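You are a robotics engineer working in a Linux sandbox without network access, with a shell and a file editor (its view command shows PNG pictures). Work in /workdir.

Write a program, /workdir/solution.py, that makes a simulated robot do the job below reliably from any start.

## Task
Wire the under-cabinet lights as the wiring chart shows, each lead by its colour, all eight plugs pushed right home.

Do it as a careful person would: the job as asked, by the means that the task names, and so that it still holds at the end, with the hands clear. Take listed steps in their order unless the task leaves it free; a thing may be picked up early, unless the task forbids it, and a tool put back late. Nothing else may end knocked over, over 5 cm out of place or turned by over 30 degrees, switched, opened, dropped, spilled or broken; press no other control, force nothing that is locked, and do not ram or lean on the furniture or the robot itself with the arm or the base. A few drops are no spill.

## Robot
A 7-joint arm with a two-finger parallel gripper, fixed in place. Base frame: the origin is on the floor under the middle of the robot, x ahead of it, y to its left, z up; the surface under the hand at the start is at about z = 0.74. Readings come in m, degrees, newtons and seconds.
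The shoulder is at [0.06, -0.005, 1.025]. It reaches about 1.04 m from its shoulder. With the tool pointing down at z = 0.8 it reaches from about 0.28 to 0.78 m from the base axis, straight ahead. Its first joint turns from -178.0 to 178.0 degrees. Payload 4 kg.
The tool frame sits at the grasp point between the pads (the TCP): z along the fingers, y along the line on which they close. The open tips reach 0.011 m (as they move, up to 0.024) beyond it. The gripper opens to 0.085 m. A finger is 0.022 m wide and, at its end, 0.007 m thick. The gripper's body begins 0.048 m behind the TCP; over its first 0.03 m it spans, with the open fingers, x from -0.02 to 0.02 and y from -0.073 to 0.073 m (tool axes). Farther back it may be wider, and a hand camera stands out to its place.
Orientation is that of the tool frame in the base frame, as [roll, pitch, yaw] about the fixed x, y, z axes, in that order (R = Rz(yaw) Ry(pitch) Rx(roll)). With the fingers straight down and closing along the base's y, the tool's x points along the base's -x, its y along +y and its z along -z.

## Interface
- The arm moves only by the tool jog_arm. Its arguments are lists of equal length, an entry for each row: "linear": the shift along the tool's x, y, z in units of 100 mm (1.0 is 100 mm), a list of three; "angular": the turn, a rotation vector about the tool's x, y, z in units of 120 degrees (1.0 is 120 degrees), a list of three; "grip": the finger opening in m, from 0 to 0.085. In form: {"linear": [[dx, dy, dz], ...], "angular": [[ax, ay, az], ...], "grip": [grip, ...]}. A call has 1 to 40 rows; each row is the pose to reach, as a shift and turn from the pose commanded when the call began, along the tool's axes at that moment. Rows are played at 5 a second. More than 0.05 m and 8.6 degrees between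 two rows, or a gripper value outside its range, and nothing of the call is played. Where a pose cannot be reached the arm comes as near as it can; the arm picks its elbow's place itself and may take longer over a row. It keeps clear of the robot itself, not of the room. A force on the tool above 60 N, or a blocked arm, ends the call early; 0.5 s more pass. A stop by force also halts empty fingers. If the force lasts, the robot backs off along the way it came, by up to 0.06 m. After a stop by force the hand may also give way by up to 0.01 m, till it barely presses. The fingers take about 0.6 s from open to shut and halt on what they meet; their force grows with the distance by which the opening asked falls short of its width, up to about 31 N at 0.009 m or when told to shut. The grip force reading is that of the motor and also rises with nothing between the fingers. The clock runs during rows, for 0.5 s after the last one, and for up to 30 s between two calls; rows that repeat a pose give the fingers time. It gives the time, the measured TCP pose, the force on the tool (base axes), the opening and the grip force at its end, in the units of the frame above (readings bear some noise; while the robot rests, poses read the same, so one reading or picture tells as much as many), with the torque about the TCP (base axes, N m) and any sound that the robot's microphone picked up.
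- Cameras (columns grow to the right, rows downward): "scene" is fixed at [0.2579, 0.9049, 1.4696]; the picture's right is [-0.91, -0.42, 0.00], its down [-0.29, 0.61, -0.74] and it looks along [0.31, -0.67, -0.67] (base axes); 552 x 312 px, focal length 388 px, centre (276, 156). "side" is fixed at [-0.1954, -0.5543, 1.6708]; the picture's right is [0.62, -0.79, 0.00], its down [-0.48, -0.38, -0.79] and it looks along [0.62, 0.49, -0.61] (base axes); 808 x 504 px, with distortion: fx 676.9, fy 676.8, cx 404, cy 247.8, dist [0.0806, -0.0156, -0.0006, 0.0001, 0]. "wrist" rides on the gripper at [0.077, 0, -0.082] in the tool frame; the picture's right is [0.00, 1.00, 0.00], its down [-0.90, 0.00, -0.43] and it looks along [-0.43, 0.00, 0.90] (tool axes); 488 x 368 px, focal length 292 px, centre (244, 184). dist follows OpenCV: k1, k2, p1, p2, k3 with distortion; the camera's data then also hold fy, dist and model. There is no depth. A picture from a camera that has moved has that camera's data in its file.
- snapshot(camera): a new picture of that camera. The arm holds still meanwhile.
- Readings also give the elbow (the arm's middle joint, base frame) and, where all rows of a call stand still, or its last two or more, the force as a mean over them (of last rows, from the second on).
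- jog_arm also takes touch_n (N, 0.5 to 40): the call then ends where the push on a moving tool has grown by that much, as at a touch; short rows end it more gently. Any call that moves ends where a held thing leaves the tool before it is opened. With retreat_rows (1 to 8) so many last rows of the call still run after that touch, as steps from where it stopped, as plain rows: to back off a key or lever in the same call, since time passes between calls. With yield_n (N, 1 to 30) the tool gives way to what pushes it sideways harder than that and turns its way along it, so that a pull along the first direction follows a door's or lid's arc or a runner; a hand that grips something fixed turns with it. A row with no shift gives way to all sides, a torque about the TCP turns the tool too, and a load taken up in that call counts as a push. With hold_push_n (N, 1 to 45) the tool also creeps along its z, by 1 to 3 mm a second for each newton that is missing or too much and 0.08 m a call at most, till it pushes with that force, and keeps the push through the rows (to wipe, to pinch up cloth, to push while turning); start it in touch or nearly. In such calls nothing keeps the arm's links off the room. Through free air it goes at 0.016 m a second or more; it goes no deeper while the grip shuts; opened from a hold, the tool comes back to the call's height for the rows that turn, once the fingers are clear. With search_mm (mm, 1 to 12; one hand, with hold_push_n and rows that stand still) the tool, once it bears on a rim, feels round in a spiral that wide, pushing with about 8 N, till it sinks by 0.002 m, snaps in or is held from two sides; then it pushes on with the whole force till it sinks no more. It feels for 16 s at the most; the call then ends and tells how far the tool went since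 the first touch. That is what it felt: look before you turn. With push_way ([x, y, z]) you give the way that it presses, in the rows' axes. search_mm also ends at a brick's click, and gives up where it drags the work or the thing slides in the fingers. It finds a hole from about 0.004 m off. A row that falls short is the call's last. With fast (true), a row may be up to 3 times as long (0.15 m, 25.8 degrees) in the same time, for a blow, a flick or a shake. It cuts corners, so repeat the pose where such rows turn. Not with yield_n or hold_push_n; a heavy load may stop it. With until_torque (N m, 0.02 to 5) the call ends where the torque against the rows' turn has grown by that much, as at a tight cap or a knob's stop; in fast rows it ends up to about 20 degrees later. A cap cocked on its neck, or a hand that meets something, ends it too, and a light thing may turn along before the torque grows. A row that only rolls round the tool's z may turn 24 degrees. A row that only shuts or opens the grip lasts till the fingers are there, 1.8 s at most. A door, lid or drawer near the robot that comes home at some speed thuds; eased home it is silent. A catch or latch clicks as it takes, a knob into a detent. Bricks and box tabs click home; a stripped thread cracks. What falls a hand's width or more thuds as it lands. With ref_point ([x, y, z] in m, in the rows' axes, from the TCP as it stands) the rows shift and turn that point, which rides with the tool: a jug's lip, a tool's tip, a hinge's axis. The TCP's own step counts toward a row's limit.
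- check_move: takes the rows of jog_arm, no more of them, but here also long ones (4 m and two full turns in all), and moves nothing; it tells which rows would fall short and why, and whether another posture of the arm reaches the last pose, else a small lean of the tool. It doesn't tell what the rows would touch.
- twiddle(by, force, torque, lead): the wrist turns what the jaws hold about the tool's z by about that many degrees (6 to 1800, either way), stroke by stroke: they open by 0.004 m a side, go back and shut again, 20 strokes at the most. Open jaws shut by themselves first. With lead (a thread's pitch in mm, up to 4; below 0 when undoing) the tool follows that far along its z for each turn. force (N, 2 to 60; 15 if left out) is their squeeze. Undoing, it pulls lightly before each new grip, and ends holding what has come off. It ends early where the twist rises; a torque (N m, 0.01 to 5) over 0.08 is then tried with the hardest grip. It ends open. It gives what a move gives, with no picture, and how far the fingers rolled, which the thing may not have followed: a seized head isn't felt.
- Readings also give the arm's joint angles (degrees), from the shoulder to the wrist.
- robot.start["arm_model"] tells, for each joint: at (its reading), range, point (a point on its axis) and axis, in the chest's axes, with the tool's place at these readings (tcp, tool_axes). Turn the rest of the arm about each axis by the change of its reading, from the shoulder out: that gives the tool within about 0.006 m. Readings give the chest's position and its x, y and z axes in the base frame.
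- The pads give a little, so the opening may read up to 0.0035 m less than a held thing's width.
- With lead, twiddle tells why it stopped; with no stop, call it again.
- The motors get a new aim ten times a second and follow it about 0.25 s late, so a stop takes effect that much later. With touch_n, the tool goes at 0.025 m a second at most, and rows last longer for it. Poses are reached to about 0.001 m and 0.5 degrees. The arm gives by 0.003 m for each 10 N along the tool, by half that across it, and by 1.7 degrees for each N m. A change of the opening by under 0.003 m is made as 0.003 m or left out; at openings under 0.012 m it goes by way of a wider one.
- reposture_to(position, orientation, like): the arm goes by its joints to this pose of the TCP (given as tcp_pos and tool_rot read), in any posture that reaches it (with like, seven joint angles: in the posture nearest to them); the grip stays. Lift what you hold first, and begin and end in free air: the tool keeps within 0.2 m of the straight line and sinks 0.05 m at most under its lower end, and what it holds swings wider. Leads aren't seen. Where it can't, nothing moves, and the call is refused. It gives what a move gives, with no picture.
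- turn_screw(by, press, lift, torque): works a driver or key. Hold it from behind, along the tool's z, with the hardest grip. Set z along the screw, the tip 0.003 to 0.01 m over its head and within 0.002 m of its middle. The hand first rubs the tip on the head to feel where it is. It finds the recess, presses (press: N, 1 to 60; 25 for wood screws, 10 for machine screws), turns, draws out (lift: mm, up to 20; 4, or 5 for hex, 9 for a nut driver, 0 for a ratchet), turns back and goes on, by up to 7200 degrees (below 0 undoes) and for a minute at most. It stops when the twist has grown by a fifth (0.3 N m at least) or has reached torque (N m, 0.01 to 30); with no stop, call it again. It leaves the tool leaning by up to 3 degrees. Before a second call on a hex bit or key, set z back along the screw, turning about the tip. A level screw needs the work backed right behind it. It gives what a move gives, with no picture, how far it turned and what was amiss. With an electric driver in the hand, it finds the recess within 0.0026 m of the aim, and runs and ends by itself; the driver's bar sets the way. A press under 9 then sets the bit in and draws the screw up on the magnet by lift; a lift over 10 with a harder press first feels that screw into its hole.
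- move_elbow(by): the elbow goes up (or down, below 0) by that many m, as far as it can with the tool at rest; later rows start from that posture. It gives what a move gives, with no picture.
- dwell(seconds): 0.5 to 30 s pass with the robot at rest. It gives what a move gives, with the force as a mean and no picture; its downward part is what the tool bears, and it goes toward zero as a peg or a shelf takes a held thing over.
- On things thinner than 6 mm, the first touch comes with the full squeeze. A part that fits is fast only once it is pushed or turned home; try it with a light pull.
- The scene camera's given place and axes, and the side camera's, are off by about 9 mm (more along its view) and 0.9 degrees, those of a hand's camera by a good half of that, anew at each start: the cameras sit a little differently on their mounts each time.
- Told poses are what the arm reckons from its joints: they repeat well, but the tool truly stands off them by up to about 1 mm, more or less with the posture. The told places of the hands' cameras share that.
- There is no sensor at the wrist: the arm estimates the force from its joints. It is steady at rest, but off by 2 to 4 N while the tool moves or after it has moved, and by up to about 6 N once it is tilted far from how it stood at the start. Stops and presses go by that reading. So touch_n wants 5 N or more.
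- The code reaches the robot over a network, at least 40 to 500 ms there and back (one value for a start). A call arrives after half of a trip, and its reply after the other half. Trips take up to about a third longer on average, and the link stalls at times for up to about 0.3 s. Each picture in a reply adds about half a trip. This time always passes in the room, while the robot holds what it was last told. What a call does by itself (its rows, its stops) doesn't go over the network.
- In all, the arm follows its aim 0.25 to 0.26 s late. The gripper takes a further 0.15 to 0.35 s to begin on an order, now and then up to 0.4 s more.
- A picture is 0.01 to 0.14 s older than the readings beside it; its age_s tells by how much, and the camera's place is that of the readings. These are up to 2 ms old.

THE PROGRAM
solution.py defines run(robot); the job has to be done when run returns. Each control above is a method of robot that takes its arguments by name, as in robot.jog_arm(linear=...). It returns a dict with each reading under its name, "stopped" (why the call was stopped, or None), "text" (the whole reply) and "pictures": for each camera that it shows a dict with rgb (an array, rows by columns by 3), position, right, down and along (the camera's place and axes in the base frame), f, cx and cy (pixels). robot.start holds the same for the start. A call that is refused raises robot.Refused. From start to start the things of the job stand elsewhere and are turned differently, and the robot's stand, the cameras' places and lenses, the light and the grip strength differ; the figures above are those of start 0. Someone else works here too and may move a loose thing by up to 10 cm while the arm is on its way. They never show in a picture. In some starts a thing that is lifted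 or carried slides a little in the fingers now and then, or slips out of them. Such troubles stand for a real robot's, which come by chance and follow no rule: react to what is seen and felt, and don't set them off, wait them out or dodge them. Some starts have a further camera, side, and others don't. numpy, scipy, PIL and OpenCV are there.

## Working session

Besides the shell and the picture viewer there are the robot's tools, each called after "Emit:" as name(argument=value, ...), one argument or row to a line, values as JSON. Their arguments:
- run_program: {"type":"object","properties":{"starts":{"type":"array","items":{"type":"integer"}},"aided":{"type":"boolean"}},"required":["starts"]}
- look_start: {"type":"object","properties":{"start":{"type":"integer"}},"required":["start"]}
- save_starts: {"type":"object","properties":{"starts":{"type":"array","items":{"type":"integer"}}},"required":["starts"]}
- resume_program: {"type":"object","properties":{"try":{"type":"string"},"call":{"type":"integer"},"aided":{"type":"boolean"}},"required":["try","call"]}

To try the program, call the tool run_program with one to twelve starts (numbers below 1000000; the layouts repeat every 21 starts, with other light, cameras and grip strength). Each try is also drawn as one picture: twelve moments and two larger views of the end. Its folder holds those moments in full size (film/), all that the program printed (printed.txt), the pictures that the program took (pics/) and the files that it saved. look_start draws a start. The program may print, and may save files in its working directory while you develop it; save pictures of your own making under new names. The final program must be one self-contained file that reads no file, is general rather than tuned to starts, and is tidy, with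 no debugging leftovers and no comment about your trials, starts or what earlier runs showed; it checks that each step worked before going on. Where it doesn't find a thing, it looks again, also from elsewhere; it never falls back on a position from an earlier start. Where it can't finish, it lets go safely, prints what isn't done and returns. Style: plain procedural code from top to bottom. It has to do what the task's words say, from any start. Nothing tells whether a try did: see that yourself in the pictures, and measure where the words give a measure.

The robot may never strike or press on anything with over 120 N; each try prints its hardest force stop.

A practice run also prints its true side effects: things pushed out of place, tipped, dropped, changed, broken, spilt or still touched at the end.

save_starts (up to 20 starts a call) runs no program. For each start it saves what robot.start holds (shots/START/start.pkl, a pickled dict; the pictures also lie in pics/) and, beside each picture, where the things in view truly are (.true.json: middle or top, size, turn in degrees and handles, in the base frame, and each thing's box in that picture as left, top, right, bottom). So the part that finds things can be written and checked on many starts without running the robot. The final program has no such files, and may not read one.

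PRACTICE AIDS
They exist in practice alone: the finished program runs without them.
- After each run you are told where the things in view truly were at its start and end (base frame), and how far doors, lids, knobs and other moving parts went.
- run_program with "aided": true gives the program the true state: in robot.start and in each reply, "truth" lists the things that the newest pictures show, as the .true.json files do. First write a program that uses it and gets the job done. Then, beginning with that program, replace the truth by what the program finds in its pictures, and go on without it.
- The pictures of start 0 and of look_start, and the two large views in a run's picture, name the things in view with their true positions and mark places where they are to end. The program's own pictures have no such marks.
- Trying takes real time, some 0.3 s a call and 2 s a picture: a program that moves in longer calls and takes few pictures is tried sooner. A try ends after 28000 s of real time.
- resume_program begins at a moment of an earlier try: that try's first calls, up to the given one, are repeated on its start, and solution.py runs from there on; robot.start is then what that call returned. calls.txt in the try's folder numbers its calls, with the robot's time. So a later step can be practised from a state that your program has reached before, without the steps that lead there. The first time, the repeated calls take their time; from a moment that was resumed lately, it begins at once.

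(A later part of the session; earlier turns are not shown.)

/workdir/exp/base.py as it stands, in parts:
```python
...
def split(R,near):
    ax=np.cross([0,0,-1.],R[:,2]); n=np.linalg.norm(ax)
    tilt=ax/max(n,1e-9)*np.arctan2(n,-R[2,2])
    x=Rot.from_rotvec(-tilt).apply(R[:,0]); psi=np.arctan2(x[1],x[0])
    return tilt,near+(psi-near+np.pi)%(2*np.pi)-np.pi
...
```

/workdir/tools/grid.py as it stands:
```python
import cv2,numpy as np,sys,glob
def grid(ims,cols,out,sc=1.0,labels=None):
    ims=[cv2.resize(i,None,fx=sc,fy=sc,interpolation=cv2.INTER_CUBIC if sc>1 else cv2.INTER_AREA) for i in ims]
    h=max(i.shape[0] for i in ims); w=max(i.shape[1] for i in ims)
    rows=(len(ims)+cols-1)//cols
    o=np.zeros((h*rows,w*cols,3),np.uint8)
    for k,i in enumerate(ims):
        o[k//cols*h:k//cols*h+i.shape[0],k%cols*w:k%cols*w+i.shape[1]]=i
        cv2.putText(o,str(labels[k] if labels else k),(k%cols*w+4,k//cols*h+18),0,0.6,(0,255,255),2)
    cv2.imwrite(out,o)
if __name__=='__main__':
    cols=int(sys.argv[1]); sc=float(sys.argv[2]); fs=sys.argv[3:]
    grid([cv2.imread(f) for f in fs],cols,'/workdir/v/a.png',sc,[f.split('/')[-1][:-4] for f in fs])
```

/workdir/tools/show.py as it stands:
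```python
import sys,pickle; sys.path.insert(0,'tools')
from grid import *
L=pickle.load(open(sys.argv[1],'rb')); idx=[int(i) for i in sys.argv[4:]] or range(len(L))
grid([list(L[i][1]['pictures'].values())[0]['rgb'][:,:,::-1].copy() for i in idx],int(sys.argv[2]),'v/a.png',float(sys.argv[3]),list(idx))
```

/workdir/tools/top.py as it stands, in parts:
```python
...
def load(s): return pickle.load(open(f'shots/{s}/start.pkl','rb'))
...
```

View /workdir/runs/019_start1/film.png

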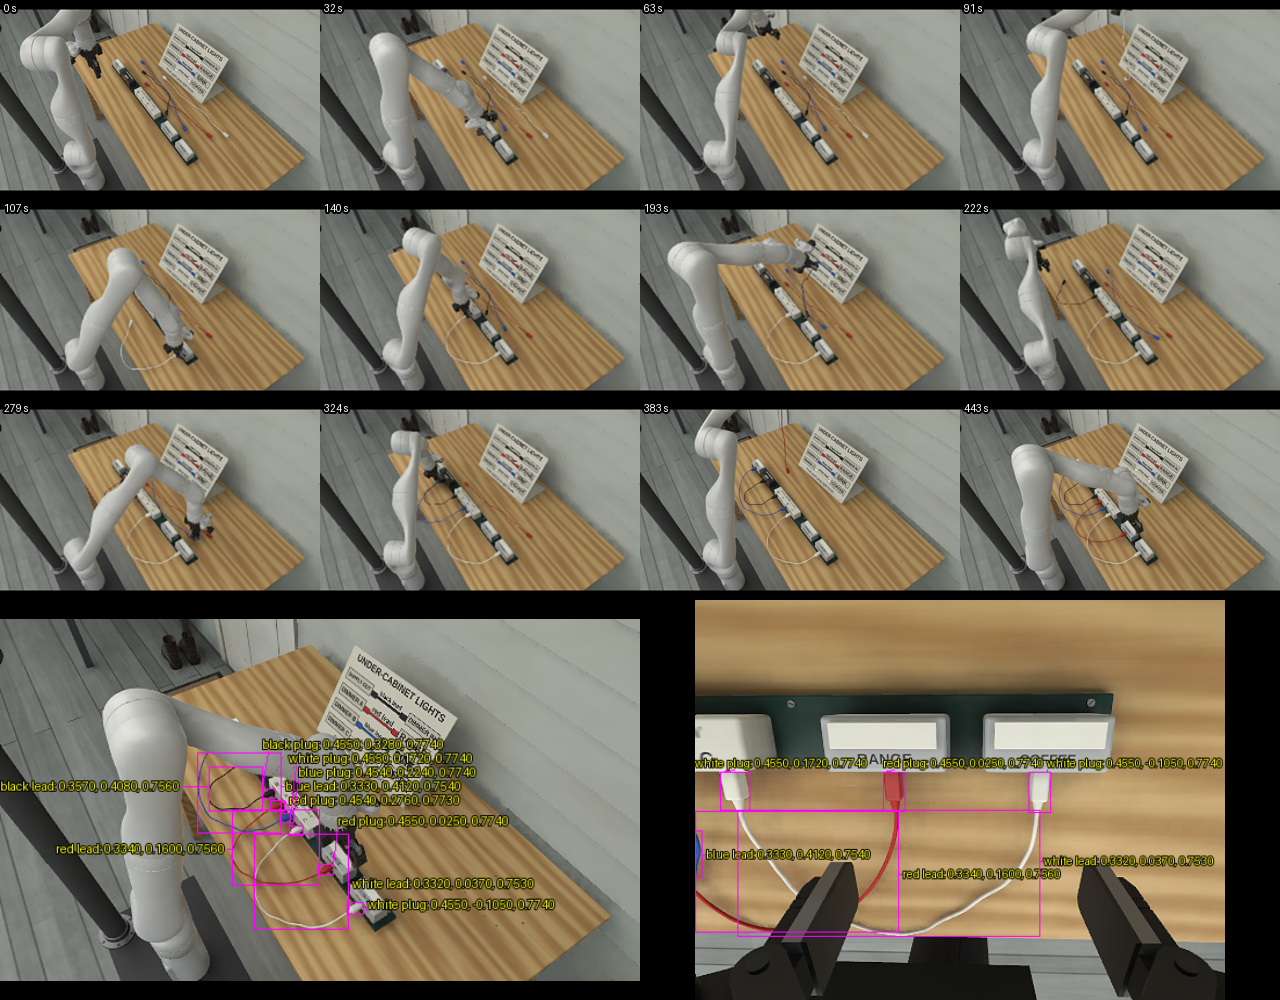

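Emit:
run_program(
  starts=[42,44,46,47,48,50,51,53],
)

```text
start 42: the program ran to its end; ended at 565 s after 342 calls; force stops 0; side effects: none; picture: runs/020_start42/film.png
truly, at the start (base frame, m): black lead middle [0.642, 0.416, 0.743]; black plug middle [0.647, 0.609, 0.747], turned -96.0 degrees; black plug middle [0.638, 0.224, 0.747], turned -121.0 degrees; red lead middle [0.693, 0.03, 0.743]; red plug middle [0.687, 0.282, 0.747], turned 124.0 degrees; red plug middle [0.699, -0.223, 0.747], turned -132.0 degrees; blue lead middle [0.756, 0.213, 0.743]; blue plug middle [0.799, 0.502, 0.747], turned -137.0 degrees; blue plug middle [0.71, -0.076, 0.75], turned -4.0 degrees; white lead middle [0.749, 0.125, 0.744]; white plug middle [0.74, 0.387, 0.747], turned -98.0 degrees; white plug middle [0.757, -0.136, 0.747], turned -37.0 degrees
truly, at the end (base frame, m): black lead middle [0.406, 0.358, 0.756]; black plug middle [0.505, 0.425, 0.774], turned -155.0 degrees; black plug middle [0.504, 0.278, 0.773], turned -175.0 degrees; red lead middle [0.385, 0.11, 0.755]; red plug middle [0.504, -0.025, 0.774], turned -11.0 degrees; red plug middle [0.505, 0.226, 0.774], turned -170.0 degrees; blue lead middle [0.384, 0.362, 0.755]; blue plug middle [0.505, 0.555, 0.774], turned 140.0 degrees; blue plug middle [0.504, 0.174, 0.774], turned -90.0 degrees; white lead middle [0.381, -0.016, 0.754]; white plug middle [0.504, 0.122, 0.774], turned -90.0 degrees; white plug middle [0.503, -0.155, 0.773], turned 180.0 degrees
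All eight plugs are home.
['blue'] real 877s

start 44: the program ran to its end; ended at 539 s after 331 calls; force stops 0; side effects: none; picture: runs/020_start44/film.png
truly, at the start (base frame, m): black lead middle [0.585, 0.359, 0.745]; black plug middle [0.624, 0.545, 0.747], turned -129.0 degrees; black plug middle [0.566, 0.168, 0.747], turned -96.0 degrees; red lead middle [0.634, 0.061, 0.743]; red plug middle [0.629, 0.314, 0.747], turned 110.0 degrees; red plug middle [0.62, -0.191, 0.747], turned 87.0 degrees; blue lead middle [0.6, 0.391, 0.743]; blue plug middle [0.596, 0.683, 0.747], turned -63.0 degrees; blue plug middle [0.605, 0.099, 0.747], turned -130.0 degrees; white lead middle [0.705, 0.113, 0.743]; white plug middle [0.704, 0.376, 0.747], turned -86.0 degrees; white plug middle [0.706, -0.15, 0.747], turned -92.0 degrees; wiring chart middle [0.83, 0.247, 0.873], turned -90.0 degrees
truly, at the end (base frame, m): black lead middle [0.357, 0.408, 0.758]; black plug middle [0.455, 0.475, 0.774], turned 172.0 degrees; black plug middle [0.454, 0.328, 0.774], turned 22.0 degrees; red lead middle [0.334, 0.151, 0.753]; red plug middle [0.455, 0.276, 0.774], turned -90.0 degrees; red plug middle [0.455, 0.025, 0.774], turned -114.0 degrees; blue lead middle [0.334, 0.419, 0.754]; blue plug middle [0.454, 0.224, 0.774], turned -174.0 degrees; blue plug middle [0.455, 0.605, 0.774], turned 7.0 degrees; white lead middle [0.332, 0.045, 0.757]; white plug middle [0.454, -0.105, 0.775], turned 90.0 degrees; white plug middle [0.455, 0.172, 0.774], turned -125.0 degrees
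All eight plugs are home.
['red'] real 811s

start 46: the program ran to its end; ended at 621 s after 376 calls; force stops 0; side effects: none; picture: runs/020_start46/film.png
truly, at the start (base frame, m): black lead middle [0.597, 0.333, 0.743]; black plug middle [0.591, 0.526, 0.747], turned -94.0 degrees; black plug middle [0.601, 0.141, 0.747], turned -140.0 degrees; red lead middle [0.578, 0.113, 0.743]; red plug middle [0.577, 0.366, 0.747], turned -106.0 degrees; red plug middle [0.58, -0.14, 0.747], turned -122.0 degrees; blue lead middle [0.646, 0.261, 0.744]; blue plug middle [0.626, 0.546, 0.747], turned -99.0 degrees; blue plug middle [0.666, -0.024, 0.747], turned -69.0 degrees; white lead middle [0.658, 0.233, 0.743]; white plug middle [0.71, 0.491, 0.747], turned 89.0 degrees; white plug middle [0.604, -0.025, 0.747], turned 84.0 degrees
truly, at the end (base frame, m): black lead middle [0.356, 0.408, 0.756]; black plug middle [0.454, 0.475, 0.774], turned -11.0 degrees; black plug middle [0.454, 0.328, 0.773], turned -176.0 degrees; red lead middle [0.336, 0.171, 0.754]; red plug middle [0.454, 0.276, 0.774], turned 6.0 degrees; red plug middle [0.454, 0.025, 0.774], turned 90.0 degrees; blue lead middle [0.334, 0.412, 0.754]; blue plug middle [0.455, 0.605, 0.774], turned -90.0 degrees; blue plug middle [0.455, 0.224, 0.774], turned 135.0 degrees; white lead middle [0.333, 0.042, 0.753]; white plug middle [0.454, -0.105, 0.773], turned -15.0 degrees; white plug middle [0.454, 0.172, 0.773], turned 173.0 degrees
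All eight plugs are home.
['red'] real 937s

start 47: the program ran to its end; ended at 502 s after 274 calls; force stops 0; side effects: none; picture: runs/020_start47/film.png
truly, at the start (base frame, m): black lead middle [0.617, 0.338, 0.743]; black plug middle [0.635, 0.53, 0.747], turned -114.0 degrees; black plug middle [0.583, 0.15, 0.747], turned -119.0 degrees; red lead middle [0.62, 0.036, 0.744]; red plug middle [0.631, 0.288, 0.749], turned 1.0 degrees; red plug middle [0.597, -0.216, 0.747], turned 158.0 degrees; blue lead middle [0.645, 0.332, 0.743]; blue plug middle [0.699, 0.62, 0.747], turned -117.0 degrees; blue plug middle [0.591, 0.045, 0.747], turned -86.0 degrees; white lead middle [0.715, 0.015, 0.743]; white plug middle [0.707, 0.277, 0.747], turned -84.0 degrees; white plug middle [0.724, -0.248, 0.747], turned -90.0 degrees
truly, at the end (base frame, m): black lead middle [0.356, 0.308, 0.756]; black plug middle [0.455, 0.375, 0.773], turned 1.0 degrees; black plug middle [0.455, 0.228, 0.774], turned 83.0 degrees; red lead middle [0.335, 0.056, 0.753]; red plug middle [0.455, 0.176, 0.774], turned -3.0 degrees; red plug middle [0.454, -0.075, 0.774], turned 159.0 degrees; blue lead middle [0.333, 0.311, 0.754]; blue plug middle [0.453, 0.505, 0.773], turned -90.0 degrees; blue plug middle [0.454, 0.124, 0.773], turned -173.0 degrees; white lead middle [0.333, -0.058, 0.756]; white plug middle [0.455, 0.072, 0.774], turned -27.0 degrees; white plug middle [0.454, -0.205, 0.775], turned -2.0 degrees
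All eight plugs are home.
[] real 753s

start 48: the program ran to its end; ended at 557 s after 277 calls; force stops 0; side effects: none; picture: runs/020_start48/film.png
truly, at the start (base frame, m): black lead middle [0.627, 0.437, 0.743]; black plug middle [0.597, 0.627, 0.747], turned -86.0 degrees; black plug middle [0.669, 0.249, 0.747], turned -114.0 degrees; red lead middle [0.578, 0.233, 0.743]; red plug middle [0.565, 0.483, 0.747], turned -100.0 degrees; red plug middle [0.604, -0.017, 0.747], turned -113.0 degrees; blue lead middle [0.607, 0.417, 0.743]; blue plug middle [0.56, 0.706, 0.747], turned -91.0 degrees; blue plug middle [0.663, 0.13, 0.747], turned -97.0 degrees; white lead middle [0.625, 0.113, 0.743]; white plug middle [0.593, 0.373, 0.747], turned 3.0 degrees; white plug middle [0.665, -0.145, 0.747], turned -99.0 degrees
truly, at the end (base frame, m): black lead middle [0.357, 0.409, 0.758]; black plug middle [0.454, 0.475, 0.775], turned -175.0 degrees; black plug middle [0.455, 0.328, 0.774], turned 2.0 degrees; red lead middle [0.335, 0.154, 0.753]; red plug middle [0.455, 0.276, 0.774], turned 126.0 degrees; red plug middle [0.455, 0.025, 0.774], turned -151.0 degrees; blue lead middle [0.335, 0.418, 0.753]; blue plug middle [0.455, 0.224, 0.774], turned -168.0 degrees; blue plug middle [0.455, 0.605, 0.774], turned 12.0 degrees; white lead middle [0.332, 0.044, 0.757]; white plug middle [0.454, -0.105, 0.775], turned 90.0 degrees; white plug middle [0.455, 0.172, 0.774], turned 11.0 degrees
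All eight plugs are home.
[] real 805s

start 50: the program ran to its end; ended at 565 s after 378 calls; force stops 0; side effects: none; picture: runs/020_start50/film.png
truly, at the start (base frame, m): black lead middle [0.601, 0.461, 0.745]; black plug middle [0.627, 0.652, 0.747], turned 49.0 degrees; black plug middle [0.546, 0.279, 0.748], turned -116.0 degrees; red lead middle [0.618, 0.201, 0.743]; red plug middle [0.573, 0.449, 0.747], turned 117.0 degrees; red plug middle [0.663, -0.048, 0.747], turned 111.0 degrees; blue lead middle [0.568, 0.318, 0.743]; blue plug middle [0.56, 0.611, 0.747], turned 86.0 degrees; blue plug middle [0.577, 0.025, 0.747], turned 174.0 degrees; white lead middle [0.67, 0.122, 0.743]; white plug middle [0.705, 0.382, 0.747], turned -113.0 degrees; white plug middle [0.637, -0.139, 0.747], turned -165.0 degrees
truly, at the end (base frame, m): black lead middle [0.356, 0.455, 0.759]; black plug middle [0.454, 0.378, 0.774], turned 172.0 degrees; black plug middle [0.455, 0.525, 0.774], turned 90.0 degrees; red lead middle [0.335, 0.205, 0.753]; red plug middle [0.454, 0.326, 0.774], turned -30.0 degrees; red plug middle [0.455, 0.075, 0.774], turned -168.0 degrees; blue lead middle [0.334, 0.468, 0.754]; blue plug middle [0.455, 0.274, 0.774], turned 179.0 degrees; blue plug middle [0.455, 0.655, 0.774], turned -93.0 degrees; white lead middle [0.331, 0.084, 0.755]; white plug middle [0.455, 0.222, 0.774], turned -90.0 degrees; white plug middle [0.454, -0.055, 0.773], turned -176.0 degrees
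All eight plugs are home.
['blue', 'black'] real 897s

start 51: the program ran to its end; ended at 467 s after 274 calls; force stops 0; side effects: none; picture: runs/020_start51/film.png
truly, at the start (base frame, m): black lead middle [0.608, 0.394, 0.743]; black plug middle [0.627, 0.586, 0.747], turned -106.0 degrees; black plug middle [0.577, 0.204, 0.747], turned -137.0 degrees; red lead middle [0.647, 0.205, 0.743]; red plug middle [0.625, 0.456, 0.747], turned -88.0 degrees; red plug middle [0.669, -0.046, 0.747], turned -140.0 degrees; blue lead middle [0.653, 0.382, 0.744]; blue plug middle [0.7, 0.671, 0.747], turned 67.0 degrees; blue plug middle [0.587, 0.099, 0.747], turned -120.0 degrees; white lead middle [0.697, 0.097, 0.743]; white plug middle [0.716, 0.359, 0.747], turned -93.0 degrees; white plug middle [0.677, -0.165, 0.747], turned -105.0 degrees
truly, at the end (base frame, m): black lead middle [0.357, 0.409, 0.757]; black plug middle [0.454, 0.328, 0.774], turned -171.0 degrees; black plug middle [0.455, 0.475, 0.774], turned 148.0 degrees; red lead middle [0.334, 0.16, 0.755]; red plug middle [0.455, 0.276, 0.773], turned -4.0 degrees; red plug middle [0.454, 0.025, 0.774], turned -91.0 degrees; blue lead middle [0.335, 0.42, 0.751]; blue plug middle [0.455, 0.224, 0.773], turned 5.0 degrees; blue plug middle [0.455, 0.605, 0.773], turned 177.0 degrees; white lead middle [0.333, 0.043, 0.754]; white plug middle [0.455, -0.105, 0.774], turned -140.0 degrees; white plug middle [0.454, 0.172, 0.773], turned 180.0 degrees
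All eight plugs are home.
[] real 713s

start 53: the program ran to its end; ended at 546 s after 280 calls; force stops 0; side effects: none; picture: runs/020_start53/film.png
truly, at the start (base frame, m): black lead middle [0.581, 0.363, 0.743]; black plug middle [0.562, 0.555, 0.747], turned -93.0 degrees; black plug middle [0.6, 0.172, 0.747], turned -119.0 degrees; red lead middle [0.609, 0.049, 0.743]; red plug middle [0.58, 0.3, 0.747], turned -125.0 degrees; red plug middle [0.639, -0.202, 0.747], turned 136.0 degrees; blue lead middle [0.635, 0.266, 0.744]; blue plug middle [0.673, 0.556, 0.747], turned -107.0 degrees; blue plug middle [0.596, -0.024, 0.748], turned -96.0 degrees; white lead middle [0.684, 0.152, 0.743]; white plug middle [0.708, 0.413, 0.747], turned -91.0 degrees; white plug middle [0.66, -0.11, 0.747], turned -97.0 degrees
truly, at the end (base frame, m): black lead middle [0.356, 0.409, 0.757]; black plug middle [0.454, 0.328, 0.775], turned 169.0 degrees; black plug middle [0.454, 0.475, 0.773], turned 178.0 degrees; red lead middle [0.334, 0.161, 0.756]; red plug middle [0.455, 0.276, 0.774], turned -11.0 degrees; red plug middle [0.455, 0.025, 0.774], turned -90.0 degrees; blue lead middle [0.333, 0.421, 0.753]; blue plug middle [0.455, 0.224, 0.774], turned 90.0 degrees; blue plug middle [0.454, 0.605, 0.773], turned -180.0 degrees; white lead middle [0.333, 0.043, 0.756]; white plug middle [0.454, -0.105, 0.775], turned -172.0 degrees; white plug middle [0.455, 0.172, 0.774], turned 124.0 degrees; wiring chart middle [0.849, 0.149, 0.873], turned -92.0 degrees
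All eight plugs are home.
[] real 788s
```

```bash
cd /workdir
cat > tools/fail.sh <<'E'
#!/bin/sh
# the steps that failed in a run, in full
python - "$@" <<'P'
import sys,re
for d in sys.argv[1:]:
    L=open(d+'/log.txt').read().split('\n'); s=0
    for i,l in enumerate(L):
        if l.startswith('< plan_next'): s=i
        if l.startswith('< wire_plug False') or l.startswith('< plan_next None'):
            print('==',d)
            for m in L[s:i+1]:
                if m.startswith('> p') or m.startswith('< carry True'): continue
                print(re.sub(r' J\(.*?\)','',re.sub('route=.*','',m))[:150])
P
E
chmod +x tools/fail.sh; tools/fail.sh runs/020_start42 runs/020_start44 runs/020_start46 runs/020_start50
```

```text
== runs/020_start42
< plan_next {plug={place=(0.7114,-0.0751,0.7475) angle=4.608 tilt=0.000 seat=None colour=blue crossings=()} socket=B spot=(0.4094,0.5301,0.7475) 
  #157 t282/379 (0.6106,-0.0382,0.8474) F(-1.2,-1.5,-1.2) o50.4 
  #158 pic 45
  #159 t284/381 (0.7116,-0.0703,0.8452) F(-2.2,-0.5,-2.4) o50.4 
  #160 pic 46
< measure_plug {colour=blue place=(0.7107,-0.0749,0.7476) angle=4.616 tilt=0.004}
  #161 t286/383 (0.7113,-0.0692,0.7903) F(-1,-1.5,2.5) o26.4 
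  #162 t288/388 (0.7118,-0.0707,0.7664) F(-0.7,-2.5,0.9) o26.4 
  #163 t290/392 (0.7118,-0.0706,0.7665) F(-0.9,-2.3,1.3) o15.2 
< pick {pitch=0.140 opening=0.026 place=(0.7112,-0.0699,0.7658) offset=(-0.0043,0,0.0188) bite=0.005 cost=0.000}
  #164 t292/398 (0.7111,-0.0711,0.8784) F(-0.6,-1.1,-0.3) o14.8 
  #165 t297/413 (0.6941,0.4286,1.287) F(0.5,-0.4,-3.2) o14.8 
  #166 t300/419 (0.6886,0.4298,1.43) F(1.7,-3.1,-4.4) o14.8 
  scene pic 47 tcp (0.6886,0.4298,1.43) 
  #168 t302/425 (0.4319,0.5649,1.43) F(1.2,-0.1,-4.2) o14.8 
  scene pic 48 tcp (0.4319,0.5649,1.43) 
  #170 t303/429 (0.4334,0.5667,1.357) F(0.8,-1.3,-3.3) o14.8 
  #171 t308/442 (0.4153,0.1949,0.8799) F(1.3,-0.8,-1.8) o14.8 
  #172 t309/447 (0.4753,0.1758,0.84) F(-0.2,-0.7,-1.5) o14.8 
  #173 t311/450 (0.48,0.1757,0.7934) F(-0.4,-0.7,-1.3) o14.8 
  #174 t312/453 (0.4862,0.1749,0.7946) F(-0.7,-1.1,-2.1) o14.8 
  #175 pic 49
  #176 t314/457 (0.4914,0.1743,0.7935) F(-14,-2.1,2.5) o14.8 
  #177 t315/459 (0.4916,0.1743,0.7945) F(-2.3,-1.9,-0.5) o14.8 
< push False
  #178 t316/463 (0.4716,0.1745,0.7945) F(-0.4,0.2,-2.1) o14.8 
  #179 t317/465 (0.48,0.175,0.7979) F(-0.4,-0.8,-2.2) o14.8 
  #180 t318/467 (0.486,0.1747,0.7975) F(-0.1,-0.6,-0.5) o14.8 
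  #181 pic 50
  #182 t320/472 (0.4914,0.1752,0.7972) F(-10.1,-0.2,1.3) o14.8 
  #183 t321/474 (0.4914,0.1752,0.7973) F(-19,-0.7,4.8) o14.8 
  #184 t322/477 (0.4913,0.1748,0.7979) F(-1,-0.8,-0.7) o14.8 
< push False
  #185 t324/481 (0.4713,0.1749,0.7981) F(-0.5,0,-0.8) o14.8 
  #186 t325/483 (0.4799,0.1756,0.7902) F(-0.2,-1.3,-0.8) o14.8 
  #187 t326/486 (0.4865,0.175,0.7907) F(0.2,-2.2,-1.1) o14.8 
  #188 pic 51
  #189 t328/492 (0.4913,0.175,0.7908) F(-11.2,-1.9,1.3) o14.8 
  #190 t329/494 (0.4914,0.175,0.7909) F(-19.7,-2.3,4.2) o14.8 
  #191 t330/496 (0.4914,0.1746,0.7912) F(0,0.4,-0.9) o14.8 
< push False
  #192 t331/500 (0.4715,0.1751,0.7909) F(0.2,-1.4,-0.2) o14.8 
  #193 t332/502 (0.4802,0.1779,0.7945) F(-1.5,-0.4,-2.5) o14.8 
  #194 t333/505 (0.4859,0.179,0.7942) F(-0.3,-2.6,-0.8) o14.8 
  #195 pic 52
  #196 t335/508 (0.4917,0.1789,0.7938) F(-12.4,-0.9,0.9) o14.8 
  #197 t336/510 (0.4916,0.1792,0.7941) F(-1.9,-0.9,-3.5) o14.8 
< push False
  #198 t338/514 (0.4716,0.1792,0.7944) F(-2.4,0,-0.5) o14.8 
  #199 t339/516 (0.4808,0.1715,0.7943) F(0,-2.1,-0.7) o14.8 
  #200 t340/519 (0.4855,0.1712,0.7939) F(-0.8,-0.6,-1.1) o14.8 
  #201 pic 53
  #202 t342/523 (0.4916,0.1717,0.7936) F(-10.5,-1.8,2.5) o14.8 
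  #203 t343/525 (0.4917,0.1714,0.793) F(-19.1,-1.1,5.2) o14.8 
  #204 t344/527 (0.4915,0.1713,0.7937) F(0.9,-0.4,0.2) o14.8 
< push False
  #205 t346/531 (0.4716,0.1712,0.7942) F(0.8,-0.7,-0.6) o14.8 
< push_home False
  #206 t348/536 (0.4668,0.1715,0.8779) F(-0.1,-0.9,-0.7) o14.8 
  #207 t349/538 (0.4049,0.1705,0.8792) F(-1.1,-0.6,-1.1) o14.8 
  #208 t351/543 (0.4059,0.1725,0.7873) F(0.6,-1.8,-1.8) o14.8 
  #209 t352/548 (0.4056,0.1717,0.7667) F(-0.2,-1.3,-0.5) o14.8 
< put_down None
  #210 t354/552 (0.4056,0.1717,0.7668) F(-0.2,-1.4,-0.3) o25.6 
  #211 t356/555 (0.4059,0.172,0.8487) F(-0.5,-2.1,-1.5) o25.6 
< wire_plug False
== runs/020_start46
< plan_next {plug={place=(0.5767,-0.1398,0.7475) angle=4.608 tilt=0.000 seat=None colour=red crossings=()} socket=RANGE spot=(0.3587,0.4203,0.7475) 
  #33 t81/76 (0.6831,-0.1256,0.8472) F(-0.5,1.2,1.1) o50.0 
  #34 pic 15
  #35 t83/79 (0.5769,-0.1345,0.8465) F(-1.3,0.3,-0.5) o50.4 
  #36 pic 16
< measure_plug {colour=red place=(0.5799,-0.1389,0.7476) angle=4.716 tilt=0.008}
  #37 t85/81 (0.5805,-0.1342,0.7902) F(0,0.8,0.3) o26.5 
  #38 t87/82 (0.579,-0.1346,0.7655) F(0.4,0.5,-0.3) o26.0 
  #39 t88/85 (0.5792,-0.1349,0.7659) F(0.6,0.7,-0.2) o14.7 
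< pick {pitch=0.140 opening=0.026 place=(0.5799,-0.134,0.7657) offset=(-0.0045,0,0.0178) bite=0.005 cost=0.000}
  #40 t90/89 (0.578,-0.135,0.8763) F(0.7,1.1,0) o14.7 
  #41 t95/102 (0.614,0.3969,1.208) F(0.1,-0.1,-1.4) o15.1 
  #42 t96/106 (0.6129,0.3937,1.354) F(0.9,0,-2.5) o15.1 
  scene pic 17 tcp (0.6129,0.3937,1.354) 
  #44 t99/113 (0.3857,0.4586,1.358) F(1.6,-1.5,-1.3) o15.1 
  scene pic 18 tcp (0.3857,0.4586,1.358) 
  #46 t101/117 (0.3858,0.4579,1.279) F(-0.4,0.6,-1.2) o15.1 
  #47 t104/128 (0.3625,0.0462,0.8786) F(0.5,3.2,-1) o14.7 
  #48 t106/132 (0.4244,0.0257,0.8382) F(-2.4,-0.1,-1.6) o14.7 
  #49 t108/138 (0.4285,0.025,0.7943) F(-2.3,-0.8,0.5) o14.7 
  #50 t109/140 (0.4346,0.0257,0.7924) F(-2.5,1.7,-1.2) o14.7 
  #51 pic 19
  #52 t112/145 (0.4412,0.0258,0.792) F(-8.7,1.3,0.4) o14.7 
  #53 t113/148 (0.444,0.0254,0.7894) F(-11.7,0.3,-4.1) o14.7 
  #54 t114/150 (0.4443,0.0253,0.7896) F(-18.1,1.2,-1.5) o14.7 
  #55 t115/152 (0.4444,0.0253,0.7899) F(-25.9,0.2,1.8) o14.7 
  #56 t116/154 (0.4448,0.0254,0.7904) F(-28.6,-0.1,2.6) o14.7 
  #57 t117/156 (0.4451,0.0254,0.7908) F(-28,1.2,6.5) o14.7 
  #58 t118/158 (0.4453,0.025,0.791) F(-28.5,0.4,7.6) o14.7 
  #59 t120/161 (0.4458,0.025,0.7915) F(-1.8,0.2,-1.9) o14.7 stops so far: 1 | stopped in row 2: the arm was blocked; the commanded pose is now the mea
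  #60 t121/163 (0.4458,0.025,0.7914) F(-1.2,0.1,-2.2) o14.7 stops so far: 1
< push False
  #61 t122/167 (0.4265,0.0253,0.7913) F(1.2,0.8,0.5) o14.7 stops so far: 1
  #62 t123/169 (0.4287,0.0257,0.797) F(0,-0.1,-1.8) o14.7 stops so far: 1
  #63 t124/171 (0.4346,0.0251,0.7968) F(-1.1,0.3,-1.1) o14.7 stops so far: 1
  #64 pic 20
  #65 t126/175 (0.4414,0.0254,0.796) F(-10.1,1.4,0.5) o14.7 stops so far: 1
  #66 t128/178 (0.4415,0.0253,0.796) F(-18.8,1.6,3.7) o14.7 stops so far: 1
  #67 t129/180 (0.4418,0.025,0.7953) F(-23.4,1.2,5.4) o14.7 stops so far: 1
  #68 t130/182 (0.4431,0.0251,0.7934) F(-27.9,1,4.7) o14.7 stops so far: 1
  #69 t131/184 (0.444,0.0249,0.7929) F(-28.8,0.2,2.7) o14.7 stops so far: 1
  #70 t132/186 (0.4452,0.0251,0.7921) F(-29.3,0.6,2.4) o14.7 stops so far: 1
  #71 t133/188 (0.4455,0.0249,0.7919) F(-29.6,0.2,1.2) o14.7 stops so far: 1
  #72 t135/191 (0.4467,0.0247,0.7911) F(-2,1.3,-1.1) o14.7 stops so far: 2 | stopped in row 2: the arm was blocked; the commanded pose is now the meas
  #73 t136/193 (0.4467,0.0248,0.7914) F(-1.7,1.2,-1.5) o14.7 stops so far: 2
< push False
  #74 t137/197 (0.4262,0.0253,0.7915) F(1.2,0.3,-0.7) o14.7 stops so far: 2
  #75 t138/199 (0.4296,0.0252,0.79) F(-0.2,1.5,-0.2) o14.7 stops so far: 2
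  #76 t139/201 (0.435,0.025,0.7899) F(-2,0.3,-0.7) o14.7 stops so far: 2
  #77 pic 21
  #78 t141/206 (0.4455,0.0256,0.7894) F(-2.9,2.7,-1.6) o14.7 stops so far: 2
  #79 t142/208 (0.4456,0.0256,0.7895) F(-11.3,2.5,2.6) o14.7 stops so far: 2
  #80 t144/210 (0.4457,0.0256,0.7893) F(-18.6,2.1,5.3) o14.7 stops so far: 2
  #81 t145/212 (0.4468,0.0252,0.7881) F(-24.3,0,3.1) o14.7 stops so far: 2
  #82 t146/214 (0.4492,0.0252,0.7859) F(-26.5,0.1,-0.6) o14.7 stops so far: 2
  #83 t147/216 (0.4523,0.0252,0.7842) F(-27,0.5,-2.2) o14.7 stops so far: 2
  #84 t148/218 (0.4541,0.0252,0.7835) F(-27,0.4,-4.1) o15.1 stops so far: 2
  #85 t149/220 (0.455,0.0252,0.7828) F(-27.7,1.6,-4.5) o15.1 stops so far: 2
  #86 t150/222 (0.4561,0.0253,0.7826) F(-28.9,0.4,-4.8) o15.1 stops so far: 2
  #87 t152/227 (0.4555,0.0251,0.7874) F(-2.4,0.8,-0.9) o15.1 stops so far: 2
< push False
  #88 t154/232 (0.4364,0.0248,0.7887) F(0.1,0.4,-1.5) o15.1 stops so far: 2
  #89 t155/234 (0.4292,0.029,0.7928) F(1.7,0.2,-1.9) o15.1 stops so far: 2
  #90 t156/237 (0.4352,0.0287,0.7938) F(-0.6,0.5,-1.3) o15.1 stops so far: 2
  #91 pic 22
  #92 t158/242 (0.4464,0.0288,0.7932) F(-1,1.2,-0.5) o15.1 stops so far: 2
  #93 t159/245 (0.4519,0.0289,0.7934) F(-0.4,0.9,-2.4) o15.1 stops so far: 2
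  #94 t160/247 (0.4556,0.029,0.7936) F(-4,0.3,-1.9) o15.1 stops so far: 2
  #95 t161/249 (0.4559,0.0289,0.7937) F(-10,0.9,2) o15.1 stops so far: 2
  #96 t162/251 (0.4561,0.0289,0.7939) F(-17,0.1,6.2) o15.1 stops so far: 2
  #97 t164/253 (0.4562,0.0287,0.7938) F(-26.4,1.3,11) o15.1 stops so far: 2
  #98 t165/255 (0.4564,0.0287,0.7938) F(-29.6,0.3,11.6) o15.1 stops so far: 2
  #99 t166/256 (0.4568,0.0288,0.794) F(-29.5,0.4,12.9) o15.1 stops so far: 2
  #100 t167/258 (0.4571,0.0288,0.794) F(-29.1,1.8,12.3) o15.1 stops so far: 2
  #101 t169/262 (0.4556,0.0288,0.7923) F(-4.2,0.9,1.6) o15.1 stops so far: 2
< push False
  #102 t170/266 (0.4373,0.0288,0.792) F(1.2,0.9,-1) o15.1 stops so far: 2
  #103 t171/267 (0.429,0.0221,0.7933) F(0.9,1.2,-0.8) o15.1 stops so far: 2
  #104 t172/270 (0.4347,0.022,0.7933) F(-1.5,0,-0.4) o15.1 stops so far: 2
  #105 pic 23
  #106 t174/275 (0.4472,0.0218,0.7938) F(-2.8,0.8,-1.9) o15.1 stops so far: 2
  #107 t176/277 (0.4519,0.0216,0.7935) F(-1.7,0.5,-0.1) o15.1 stops so far: 2
  #108 t177/279 (0.4556,0.0217,0.7936) F(-4.4,1,-0.7) o15.1 stops so far: 2
  #109 t178/281 (0.4559,0.0217,0.7937) F(-10.4,1.6,3) o15.1 stops so far: 2
  #110 t179/284 (0.4563,0.0217,0.7941) F(-18.9,1.2,7) o15.1 stops so far: 2
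  #111 t180/285 (0.4563,0.0217,0.7941) F(-26.4,0.6,9.6) o15.1 stops so far: 2
  #112 t181/287 (0.4566,0.0217,0.794) F(-30.3,-0.8,11) o15.1 stops so far: 2
  #113 t182/289 (0.4569,0.0218,0.794) F(-30,1.5,11.3) o15.1 stops so far: 2
  #114 t183/291 (0.4572,0.0219,0.7938) F(-31.4,0.6,12.8) o15.1 stops so far: 2
  #115 t185/295 (0.4557,0.0219,0.7922) F(-3.8,1.1,1.5) o15.1 stops so far: 2
< push False
  #116 t187/298 (0.437,0.0215,0.7921) F(1.5,-0.1,-0.8) o15.1 stops so far: 2
< push_home False
  #117 t188/302 (0.433,0.0217,0.8781) F(-0.4,1.4,-2.1) o15.1 stops so far: 2
  #118 t189/305 (0.354,0.0221,0.8774) F(2.4,1.2,0.8) o15.1 stops so far: 2
  #119 t191/308 (0.3545,0.0232,0.7854) F(1.3,2.2,1.6) o15.1 stops so far: 2
  #120 t192/311 (0.3549,0.0231,0.7835) F(0.1,1.5,4.4) o15.1 stops so far: 2 | stopped in row 3: the force on the tool changed by as much as was asked;
< put_down None
  #121 t193/314 (0.354,0.023,0.7821) F(-0.5,1.5,0.6) o26.0 stops so far: 2
  #122 t195/316 (0.3544,0.0233,0.8502) F(-0.9,0.4,-1.4) o26.0 stops so far: 2
< wire_plug False
== runs/020_start50
< plan_next {plug={place=(0.5761,0.0272,0.7475) angle=4.817 tilt=0.000 seat=None colour=blue crossings=(0.6689,0.785,0.8123)} socket=SINK spot=(0.3581
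  #159 t260/389 (0.6774,0.0638,0.8474) F(0,0.2,-0.9) o50.5 
  #160 pic 45
  #161 t262/392 (0.5744,0.0316,0.8451) F(0.1,-0.2,-0.9) o50.5 
  #162 pic 46
< measure_plug {colour=blue place=(0.5759,0.0269,0.7476) angle=4.740 tilt=0.003}
  #163 t263/394 (0.5768,0.0318,0.7906) F(-0.3,1.3,1.4) o26.5 
  #164 t265/395 (0.5754,0.0322,0.7663) F(0.4,-0.4,0.1) o26.5 
  #165 t266/398 (0.5757,0.0318,0.7664) F(-0.2,0.6,0.7) o14.9 
< pick {pitch=0.140 opening=0.026 place=(0.5758,0.0319,0.7658) offset=(-0.0054,0,0.0187) bite=0.005 cost=0.000}
  #166 t267/402 (0.5751,0.0326,0.879) F(-0.5,0.1,-0.7) o14.9 
  #167 t272/417 (0.5424,0.591,1.286) F(-1.2,-1.9,-1.9) o15.1 
  #168 t273/422 (0.5408,0.591,1.43) F(-1.9,-2.9,-3.3) o15.1 
  scene pic 47 tcp (0.5408,0.591,1.43) 
  #170 t277/430 (0.3935,0.2919,1.438) F(-2.3,-0.9,-1.4) o15.1 
  scene pic 48 tcp (0.3935,0.2919,1.438) 
  #172 t278/434 (0.3924,0.291,1.359) F(-1.3,-3,-1.4) o15.1 
  #173 t281/445 (0.364,0.6325,0.8778) F(-0.5,-0.7,0.3) o14.9 
  #174 t284/452 (0.4217,0.6543,0.8391) F(0.2,-0.5,-1) o14.9 
  #175 t285/455 (0.4264,0.6539,0.7937) F(-0.9,-0.7,-1.1) o14.9 
  #176 t286/458 (0.433,0.6532,0.795) F(-1.9,-0.8,-1) o14.9 
  #177 pic 49
  #178 t288/463 (0.4385,0.6551,0.795) F(-9.6,-1.8,1.8) o14.9 
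  #179 t289/465 (0.4386,0.6559,0.7949) F(-15.6,-3.9,2.8) o14.9 
  #180 t290/467 (0.4384,0.6535,0.7943) F(-1.3,0,-0.8) o14.9 
< push False
  #181 t292/473 (0.4192,0.6531,0.7942) F(-1.3,0.6,-0.2) o14.9 
  #182 t293/476 (0.4264,0.6548,0.7972) F(-0.4,0.5,-1.5) o14.9 
  #183 t294/479 (0.4339,0.654,0.7977) F(-1.2,1.1,-0.9) o14.9 
  #184 pic 50
  #185 t295/483 (0.4385,0.6548,0.7967) F(-9.9,-1.4,0.4) o14.9 
  #186 t296/485 (0.4386,0.6555,0.7966) F(-15.9,-2.1,1.1) o14.9 
  #187 t297/487 (0.4384,0.6545,0.7964) F(-3.3,1.4,-0.8) o14.9 
< push False
  #188 t299/491 (0.4191,0.6541,0.7978) F(-1,-0.5,-0.3) o14.9 
  #189 t300/493 (0.4273,0.6544,0.7908) F(-1.3,-0.5,-2) o14.9 
  #190 t301/495 (0.4333,0.6537,0.7905) F(0,-0.4,-0.4) o14.9 
  #191 pic 51
  #192 t302/499 (0.441,0.6541,0.7905) F(-7.1,-3.6,2.7) o14.9 
  #193 t303/501 (0.4413,0.6541,0.7907) F(-13,-6.8,4.1) o14.9 
  #194 t304/503 (0.4415,0.654,0.7908) F(-18.2,-9.4,6) o14.9 
  #195 t305/505 (0.4427,0.6543,0.7912) F(-23.9,-12.4,7.7) o15.1 
  #196 t306/507 (0.4429,0.6542,0.7911) F(-28.9,-13.7,8) o15.1 
  #197 t307/509 (0.4446,0.6548,0.7901) F(-32.1,-13.7,8) o15.1 
  #198 t308/511 (0.4473,0.6546,0.7887) F(-34.3,-13.3,6.2) o15.1 
  #199 t309/514 (0.4557,0.6542,0.7884) F(-30.7,-10.8,3.9) o14.9 
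  #200 t310/516 (0.4558,0.6543,0.7884) F(-36.1,-10.6,4.3) o14.9 
  #201 t311/520 (0.4549,0.6541,0.7879) F(-1.1,3.7,-2) o15.1 
< push False
  #202 t314/524 (0.4338,0.6557,0.7905) F(-1.8,-1.1,-1.1) o15.1 
  #203 t315/528 (0.4296,0.6558,0.7932) F(-2,-1.2,-0.7) o15.1 
  #204 t316/530 (0.4325,0.6579,0.7944) F(-2.2,-1.1,-1.4) o15.1 
  #205 pic 52
  #206 t318/535 (0.4452,0.6579,0.7942) F(-0.8,0,-0.7) o15.1 
  #207 t319/538 (0.4474,0.6582,0.7941) F(-2.3,-0.4,-0.5) o15.1 
  #208 t320/539 (0.4472,0.6588,0.7941) F(-9.6,-4,0.6) o15.1 
  #209 t321/541 (0.4476,0.6603,0.7939) F(-15.5,-5,1.7) o15.1 
  #210 t322/543 (0.4476,0.661,0.7931) F(-21.2,-4.8,1.2) o14.9 
  #211 t323/545 (0.4477,0.6613,0.793) F(-27.6,-7.8,2.7) o14.9 
  #212 t324/546 (0.4503,0.6625,0.7906) F(-29.6,-6.8,1.6) o15.1 
  #213 t325/549 (0.4558,0.6625,0.788) F(-25.4,-2.4,-2.2) o15.1 
  #214 t326/551 (0.4559,0.6624,0.7881) F(-30.1,-1.7,-1.1) o15.1 
  #215 t327/554 (0.4546,0.6583,0.792) F(-2,0.2,-2.9) o15.1 
< push False
  #216 t329/558 (0.4361,0.6585,0.7943) F(-1.1,-0.9,-1.2) o15.1 
  #217 t330/563 (0.427,0.6507,0.7928) F(1.2,-0.6,0.1) o15.1 
  #218 t332/566 (0.4329,0.6508,0.7955) F(0.8,-0.4,-0.2) o15.1 
  #219 pic 53
  #220 t334/571 (0.4447,0.6504,0.7948) F(-1,-1,-1) o15.1 
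  #221 t335/573 (0.45,0.6509,0.7951) F(-0.4,-0.6,-0.4) o15.1 
  #222 t336/575 (0.4548,0.6502,0.7952) F(-1.9,-0.3,0.6) o15.1 
  #223 t337/577 (0.4549,0.6508,0.7951) F(-7.5,-3.2,1.9) o15.1 
  #224 t338/578 (0.4551,0.6508,0.7952) F(-13.1,-4.9,3) o15.1 
  #225 t338/580 (0.4553,0.6509,0.7953) F(-18.6,-7.3,4.7) o15.1 
  #226 t340/581 (0.4556,0.6509,0.7953) F(-25.6,-11.1,6.5) o15.1 
  #227 t340/583 (0.4558,0.651,0.7953) F(-30.9,-13.2,8.5) o15.1 
  #228 t341/585 (0.456,0.6511,0.7954) F(-34.4,-11.2,8.3) o15.1 
  #229 t343/588 (0.4544,0.6509,0.7947) F(-2.7,0.1,-1.1) o15.1 
< push False
  #230 t346/594 (0.4367,0.6504,0.793) F(0.6,0.7,-1) o15.1 
< push_home False
  #231 t347/598 (0.4312,0.6487,0.8791) F(0.1,-1.1,-2.3) o14.9 
  #232 t348/601 (0.3521,0.6513,0.8793) F(0.4,0.3,-0.1) o14.9 
  #233 t349/605 (0.3538,0.6505,0.7876) F(-0.4,-0.1,1.8) o14.9 
  #234 t351/609 (0.3541,0.6504,0.7736) F(0.5,-0.3,2.3) o14.9 stopped in row 5: the force on the tool changed by as much as was asked; the commanded po
< put_down None
  #235 t352/612 (0.3529,0.6501,0.7728) F(0,-0.2,0) o25.9 
  #236 t353/613 (0.3529,0.6501,0.8496) F(0.8,0.1,-1.7) o25.9 
< wire_plug False
== runs/020_start50
< plan_next {plug={place=(0.6161,0.6652,0.7475) angle=0.838 tilt=0.000 seat=None colour=black crossings=()} socket=IN spot=(0.3581,0.5342,0.7475) 
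  #305 t466/760 (0.5204,0.7086,0.851) F(-0.6,0,-1.2) o50.5 
  #306 pic 73
  #307 t467/762 (0.6083,0.6545,0.8465) F(-0.5,-0.1,0.2) o50.5 
  #308 pic 74
< measure_plug {colour=black place=(0.6152,0.6629,0.748) angle=0.899 tilt=0.035}
< pick None
  #309 t470/764 (0.6074,0.6556,0.8462) F(-0.4,-1.2,-1.7) o26.5 
< wire_plug False
```

```bash
cd /workdir && cat > tools/crop.py <<'E'
import sys,pickle; sys.path.insert(0,'tools')
from grid import *
# crop.py run:idx ... -> close crops of the held plug
ims=[];names=[];C={}
for a in sys.argv[1:]:
    r,idx=a.split(':'); L=pickle.load(open(f'runs/{r}/log.pkl','rb'))
    for i in idx.split(','):
        ims.append(list(L[int(i)][1]['pictures'].values())[0]['rgb'][140:340,184:324,::-1].copy()); names.append(r[-2:]+':'+i)
grid(ims,7,'v/a.png',1.6,names)
E
python tools/crop.py 020_start42:49,53,34,19 020_start46:19,20,21,22 020_start50:49,51,52,53,19,34; grep -B12 "wire_plug False" runs/020_start44/log.txt | cut -c1-130 | tail -5; grep "plan_next" runs/020_start44/log.txt | cut -c1-130
```

```text
< plan_next {plug={place=(0.621,-0.1937,0.7475) angle=4.817 tilt=0.000 seat=None colour=red crossings=()} socket=RANGE spot=(0.359
< plan_next {plug={colour=red place=(0.4543,0.0253,0.7755) angle=0.000 tilt=0.000 seat=RANGE} socket=RANGE spot=(0.359,0.3003,0.74
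< plan_next {plug={place=(0.315,0.2163,0.7475) angle=0.419 tilt=0.000 seat=None colour=red crossings=()} socket=A spot=(0.315,0.21
< plan_next {plug={place=(0.565,0.1663,0.7475) angle=4.608 tilt=0.000 seat=None colour=black crossings=()} socket=IN spot=(0.359,0
< plan_next {plug={place=(0.317,0.5023,0.7475) angle=0.628 tilt=0.000 seat=None colour=black crossings=()} socket=OUT spot=(0.317,
< plan_next {plug={place=(0.603,0.0963,0.7475) angle=4.608 tilt=0.000 seat=None colour=blue crossings=()} socket=SINK spot=(0.359,
< plan_next {plug={place=(0.349,0.2103,0.7475) angle=5.864 tilt=0.000 seat=None colour=blue crossings=()} socket=B spot=(0.349,0.2
< plan_next {plug={place=(0.705,-0.1497,0.7475) angle=4.608 tilt=0.000 seat=None colour=white crossings=()} socket=C spot=(0.359,-
< plan_next {plug={place=(0.367,-0.2177,0.7475) angle=5.236 tilt=0.000 seat=None colour=white crossings=()} socket=COFFEE spot=(0.
```

View /workdir/v/a.png

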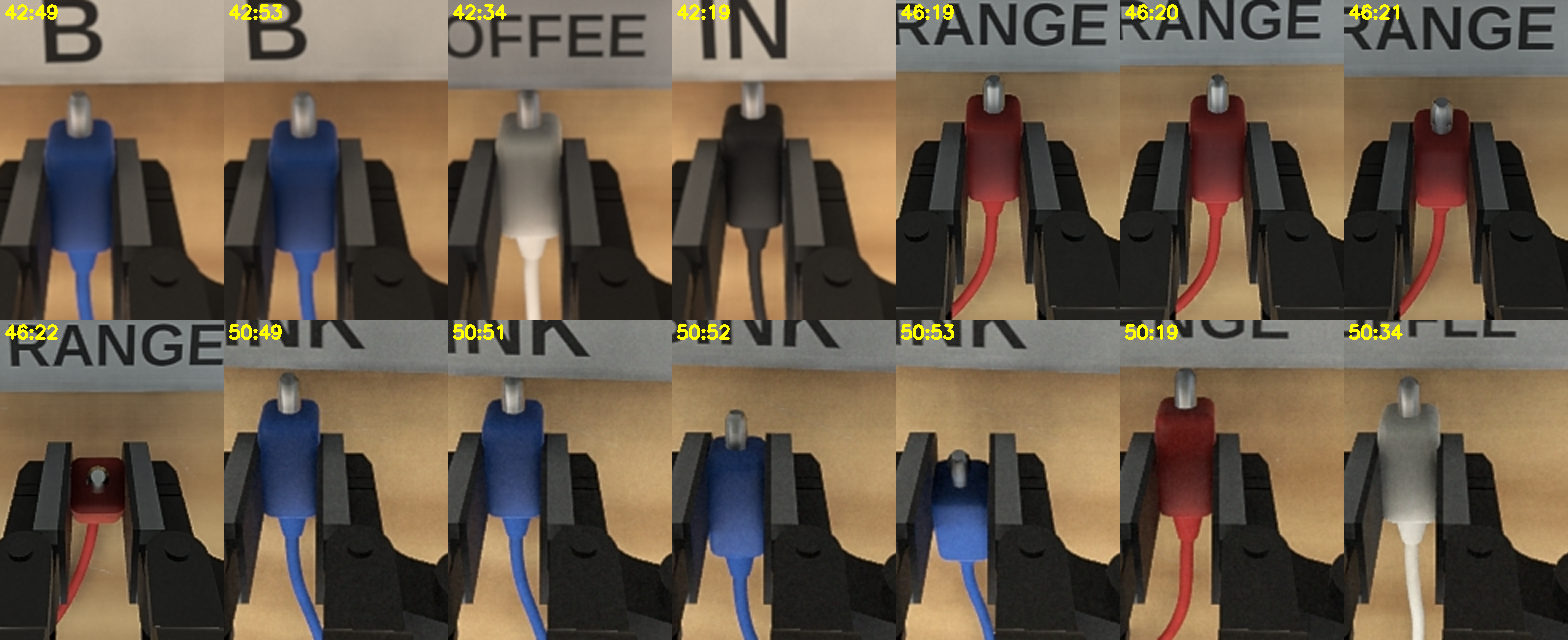

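```bash
cd /workdir && grep -n "pic\|< survey" runs/020_start44/log.txt | sed -n 18,48p | cut -c1-150 | grep -v scene | tr '\n' ' '; python tools/show.py runs/020_start44/log.pkl 3 0.9 20 21 22 23 24 25
```

```text
39:  #34 pic 15 42:  #37 pic 16 47:< pick {pitch=0.140 opening=0.026 place=(0.6204,-0.1857,0.7657) offset=(-0.0054,0,0.018) bite=0.006 cost=0.000} 61:  #52 pic 19 74:  #62 pic 20 76:  #64 pic 21 78:  #66 pic 22 80:  #68 pic 23 82:  #70 pic 24 84:  #72 pic 25 86:  #74 pic 26 88:  #76 pic 27 90:  #78 pic 28 92:  #80 pic 29 94:  #82 pic 30 96:  #84 pic 31 98:  #86 pic 32 100:  #88 pic 33 102:  #90 pic 34 103:< survey {plugs={black:[{place=(0.625,0.5463,0.7475) angle=1.257 tilt=0.000 seat=None colour=black crossings=()} {place=(0.565,0.1663,0.7475) angl 125:  #107 pic 37 137:  #116 pic 38 138:< survey {plugs={black:[{place=(0.561,0.1663,0.7475) angle=4.608 tilt=0.000 seat=None colour=black crossings=()}] red:[{place=(0.315,0.2163,0.7475 140:> pick {place=(0.315,0.2163,0.7475) angle=0.419 tilt=0.000 seat=None colour=red crossings=()} A 142:  #118 pic 39 145:  #121 pic 40 150:< pick {pitch=0.140 opening=0.026 place=(0.3099,0.2142,0.7659) offset=(-0.0049,0,0.0176) bite=0.005 cost=0.000} 
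```

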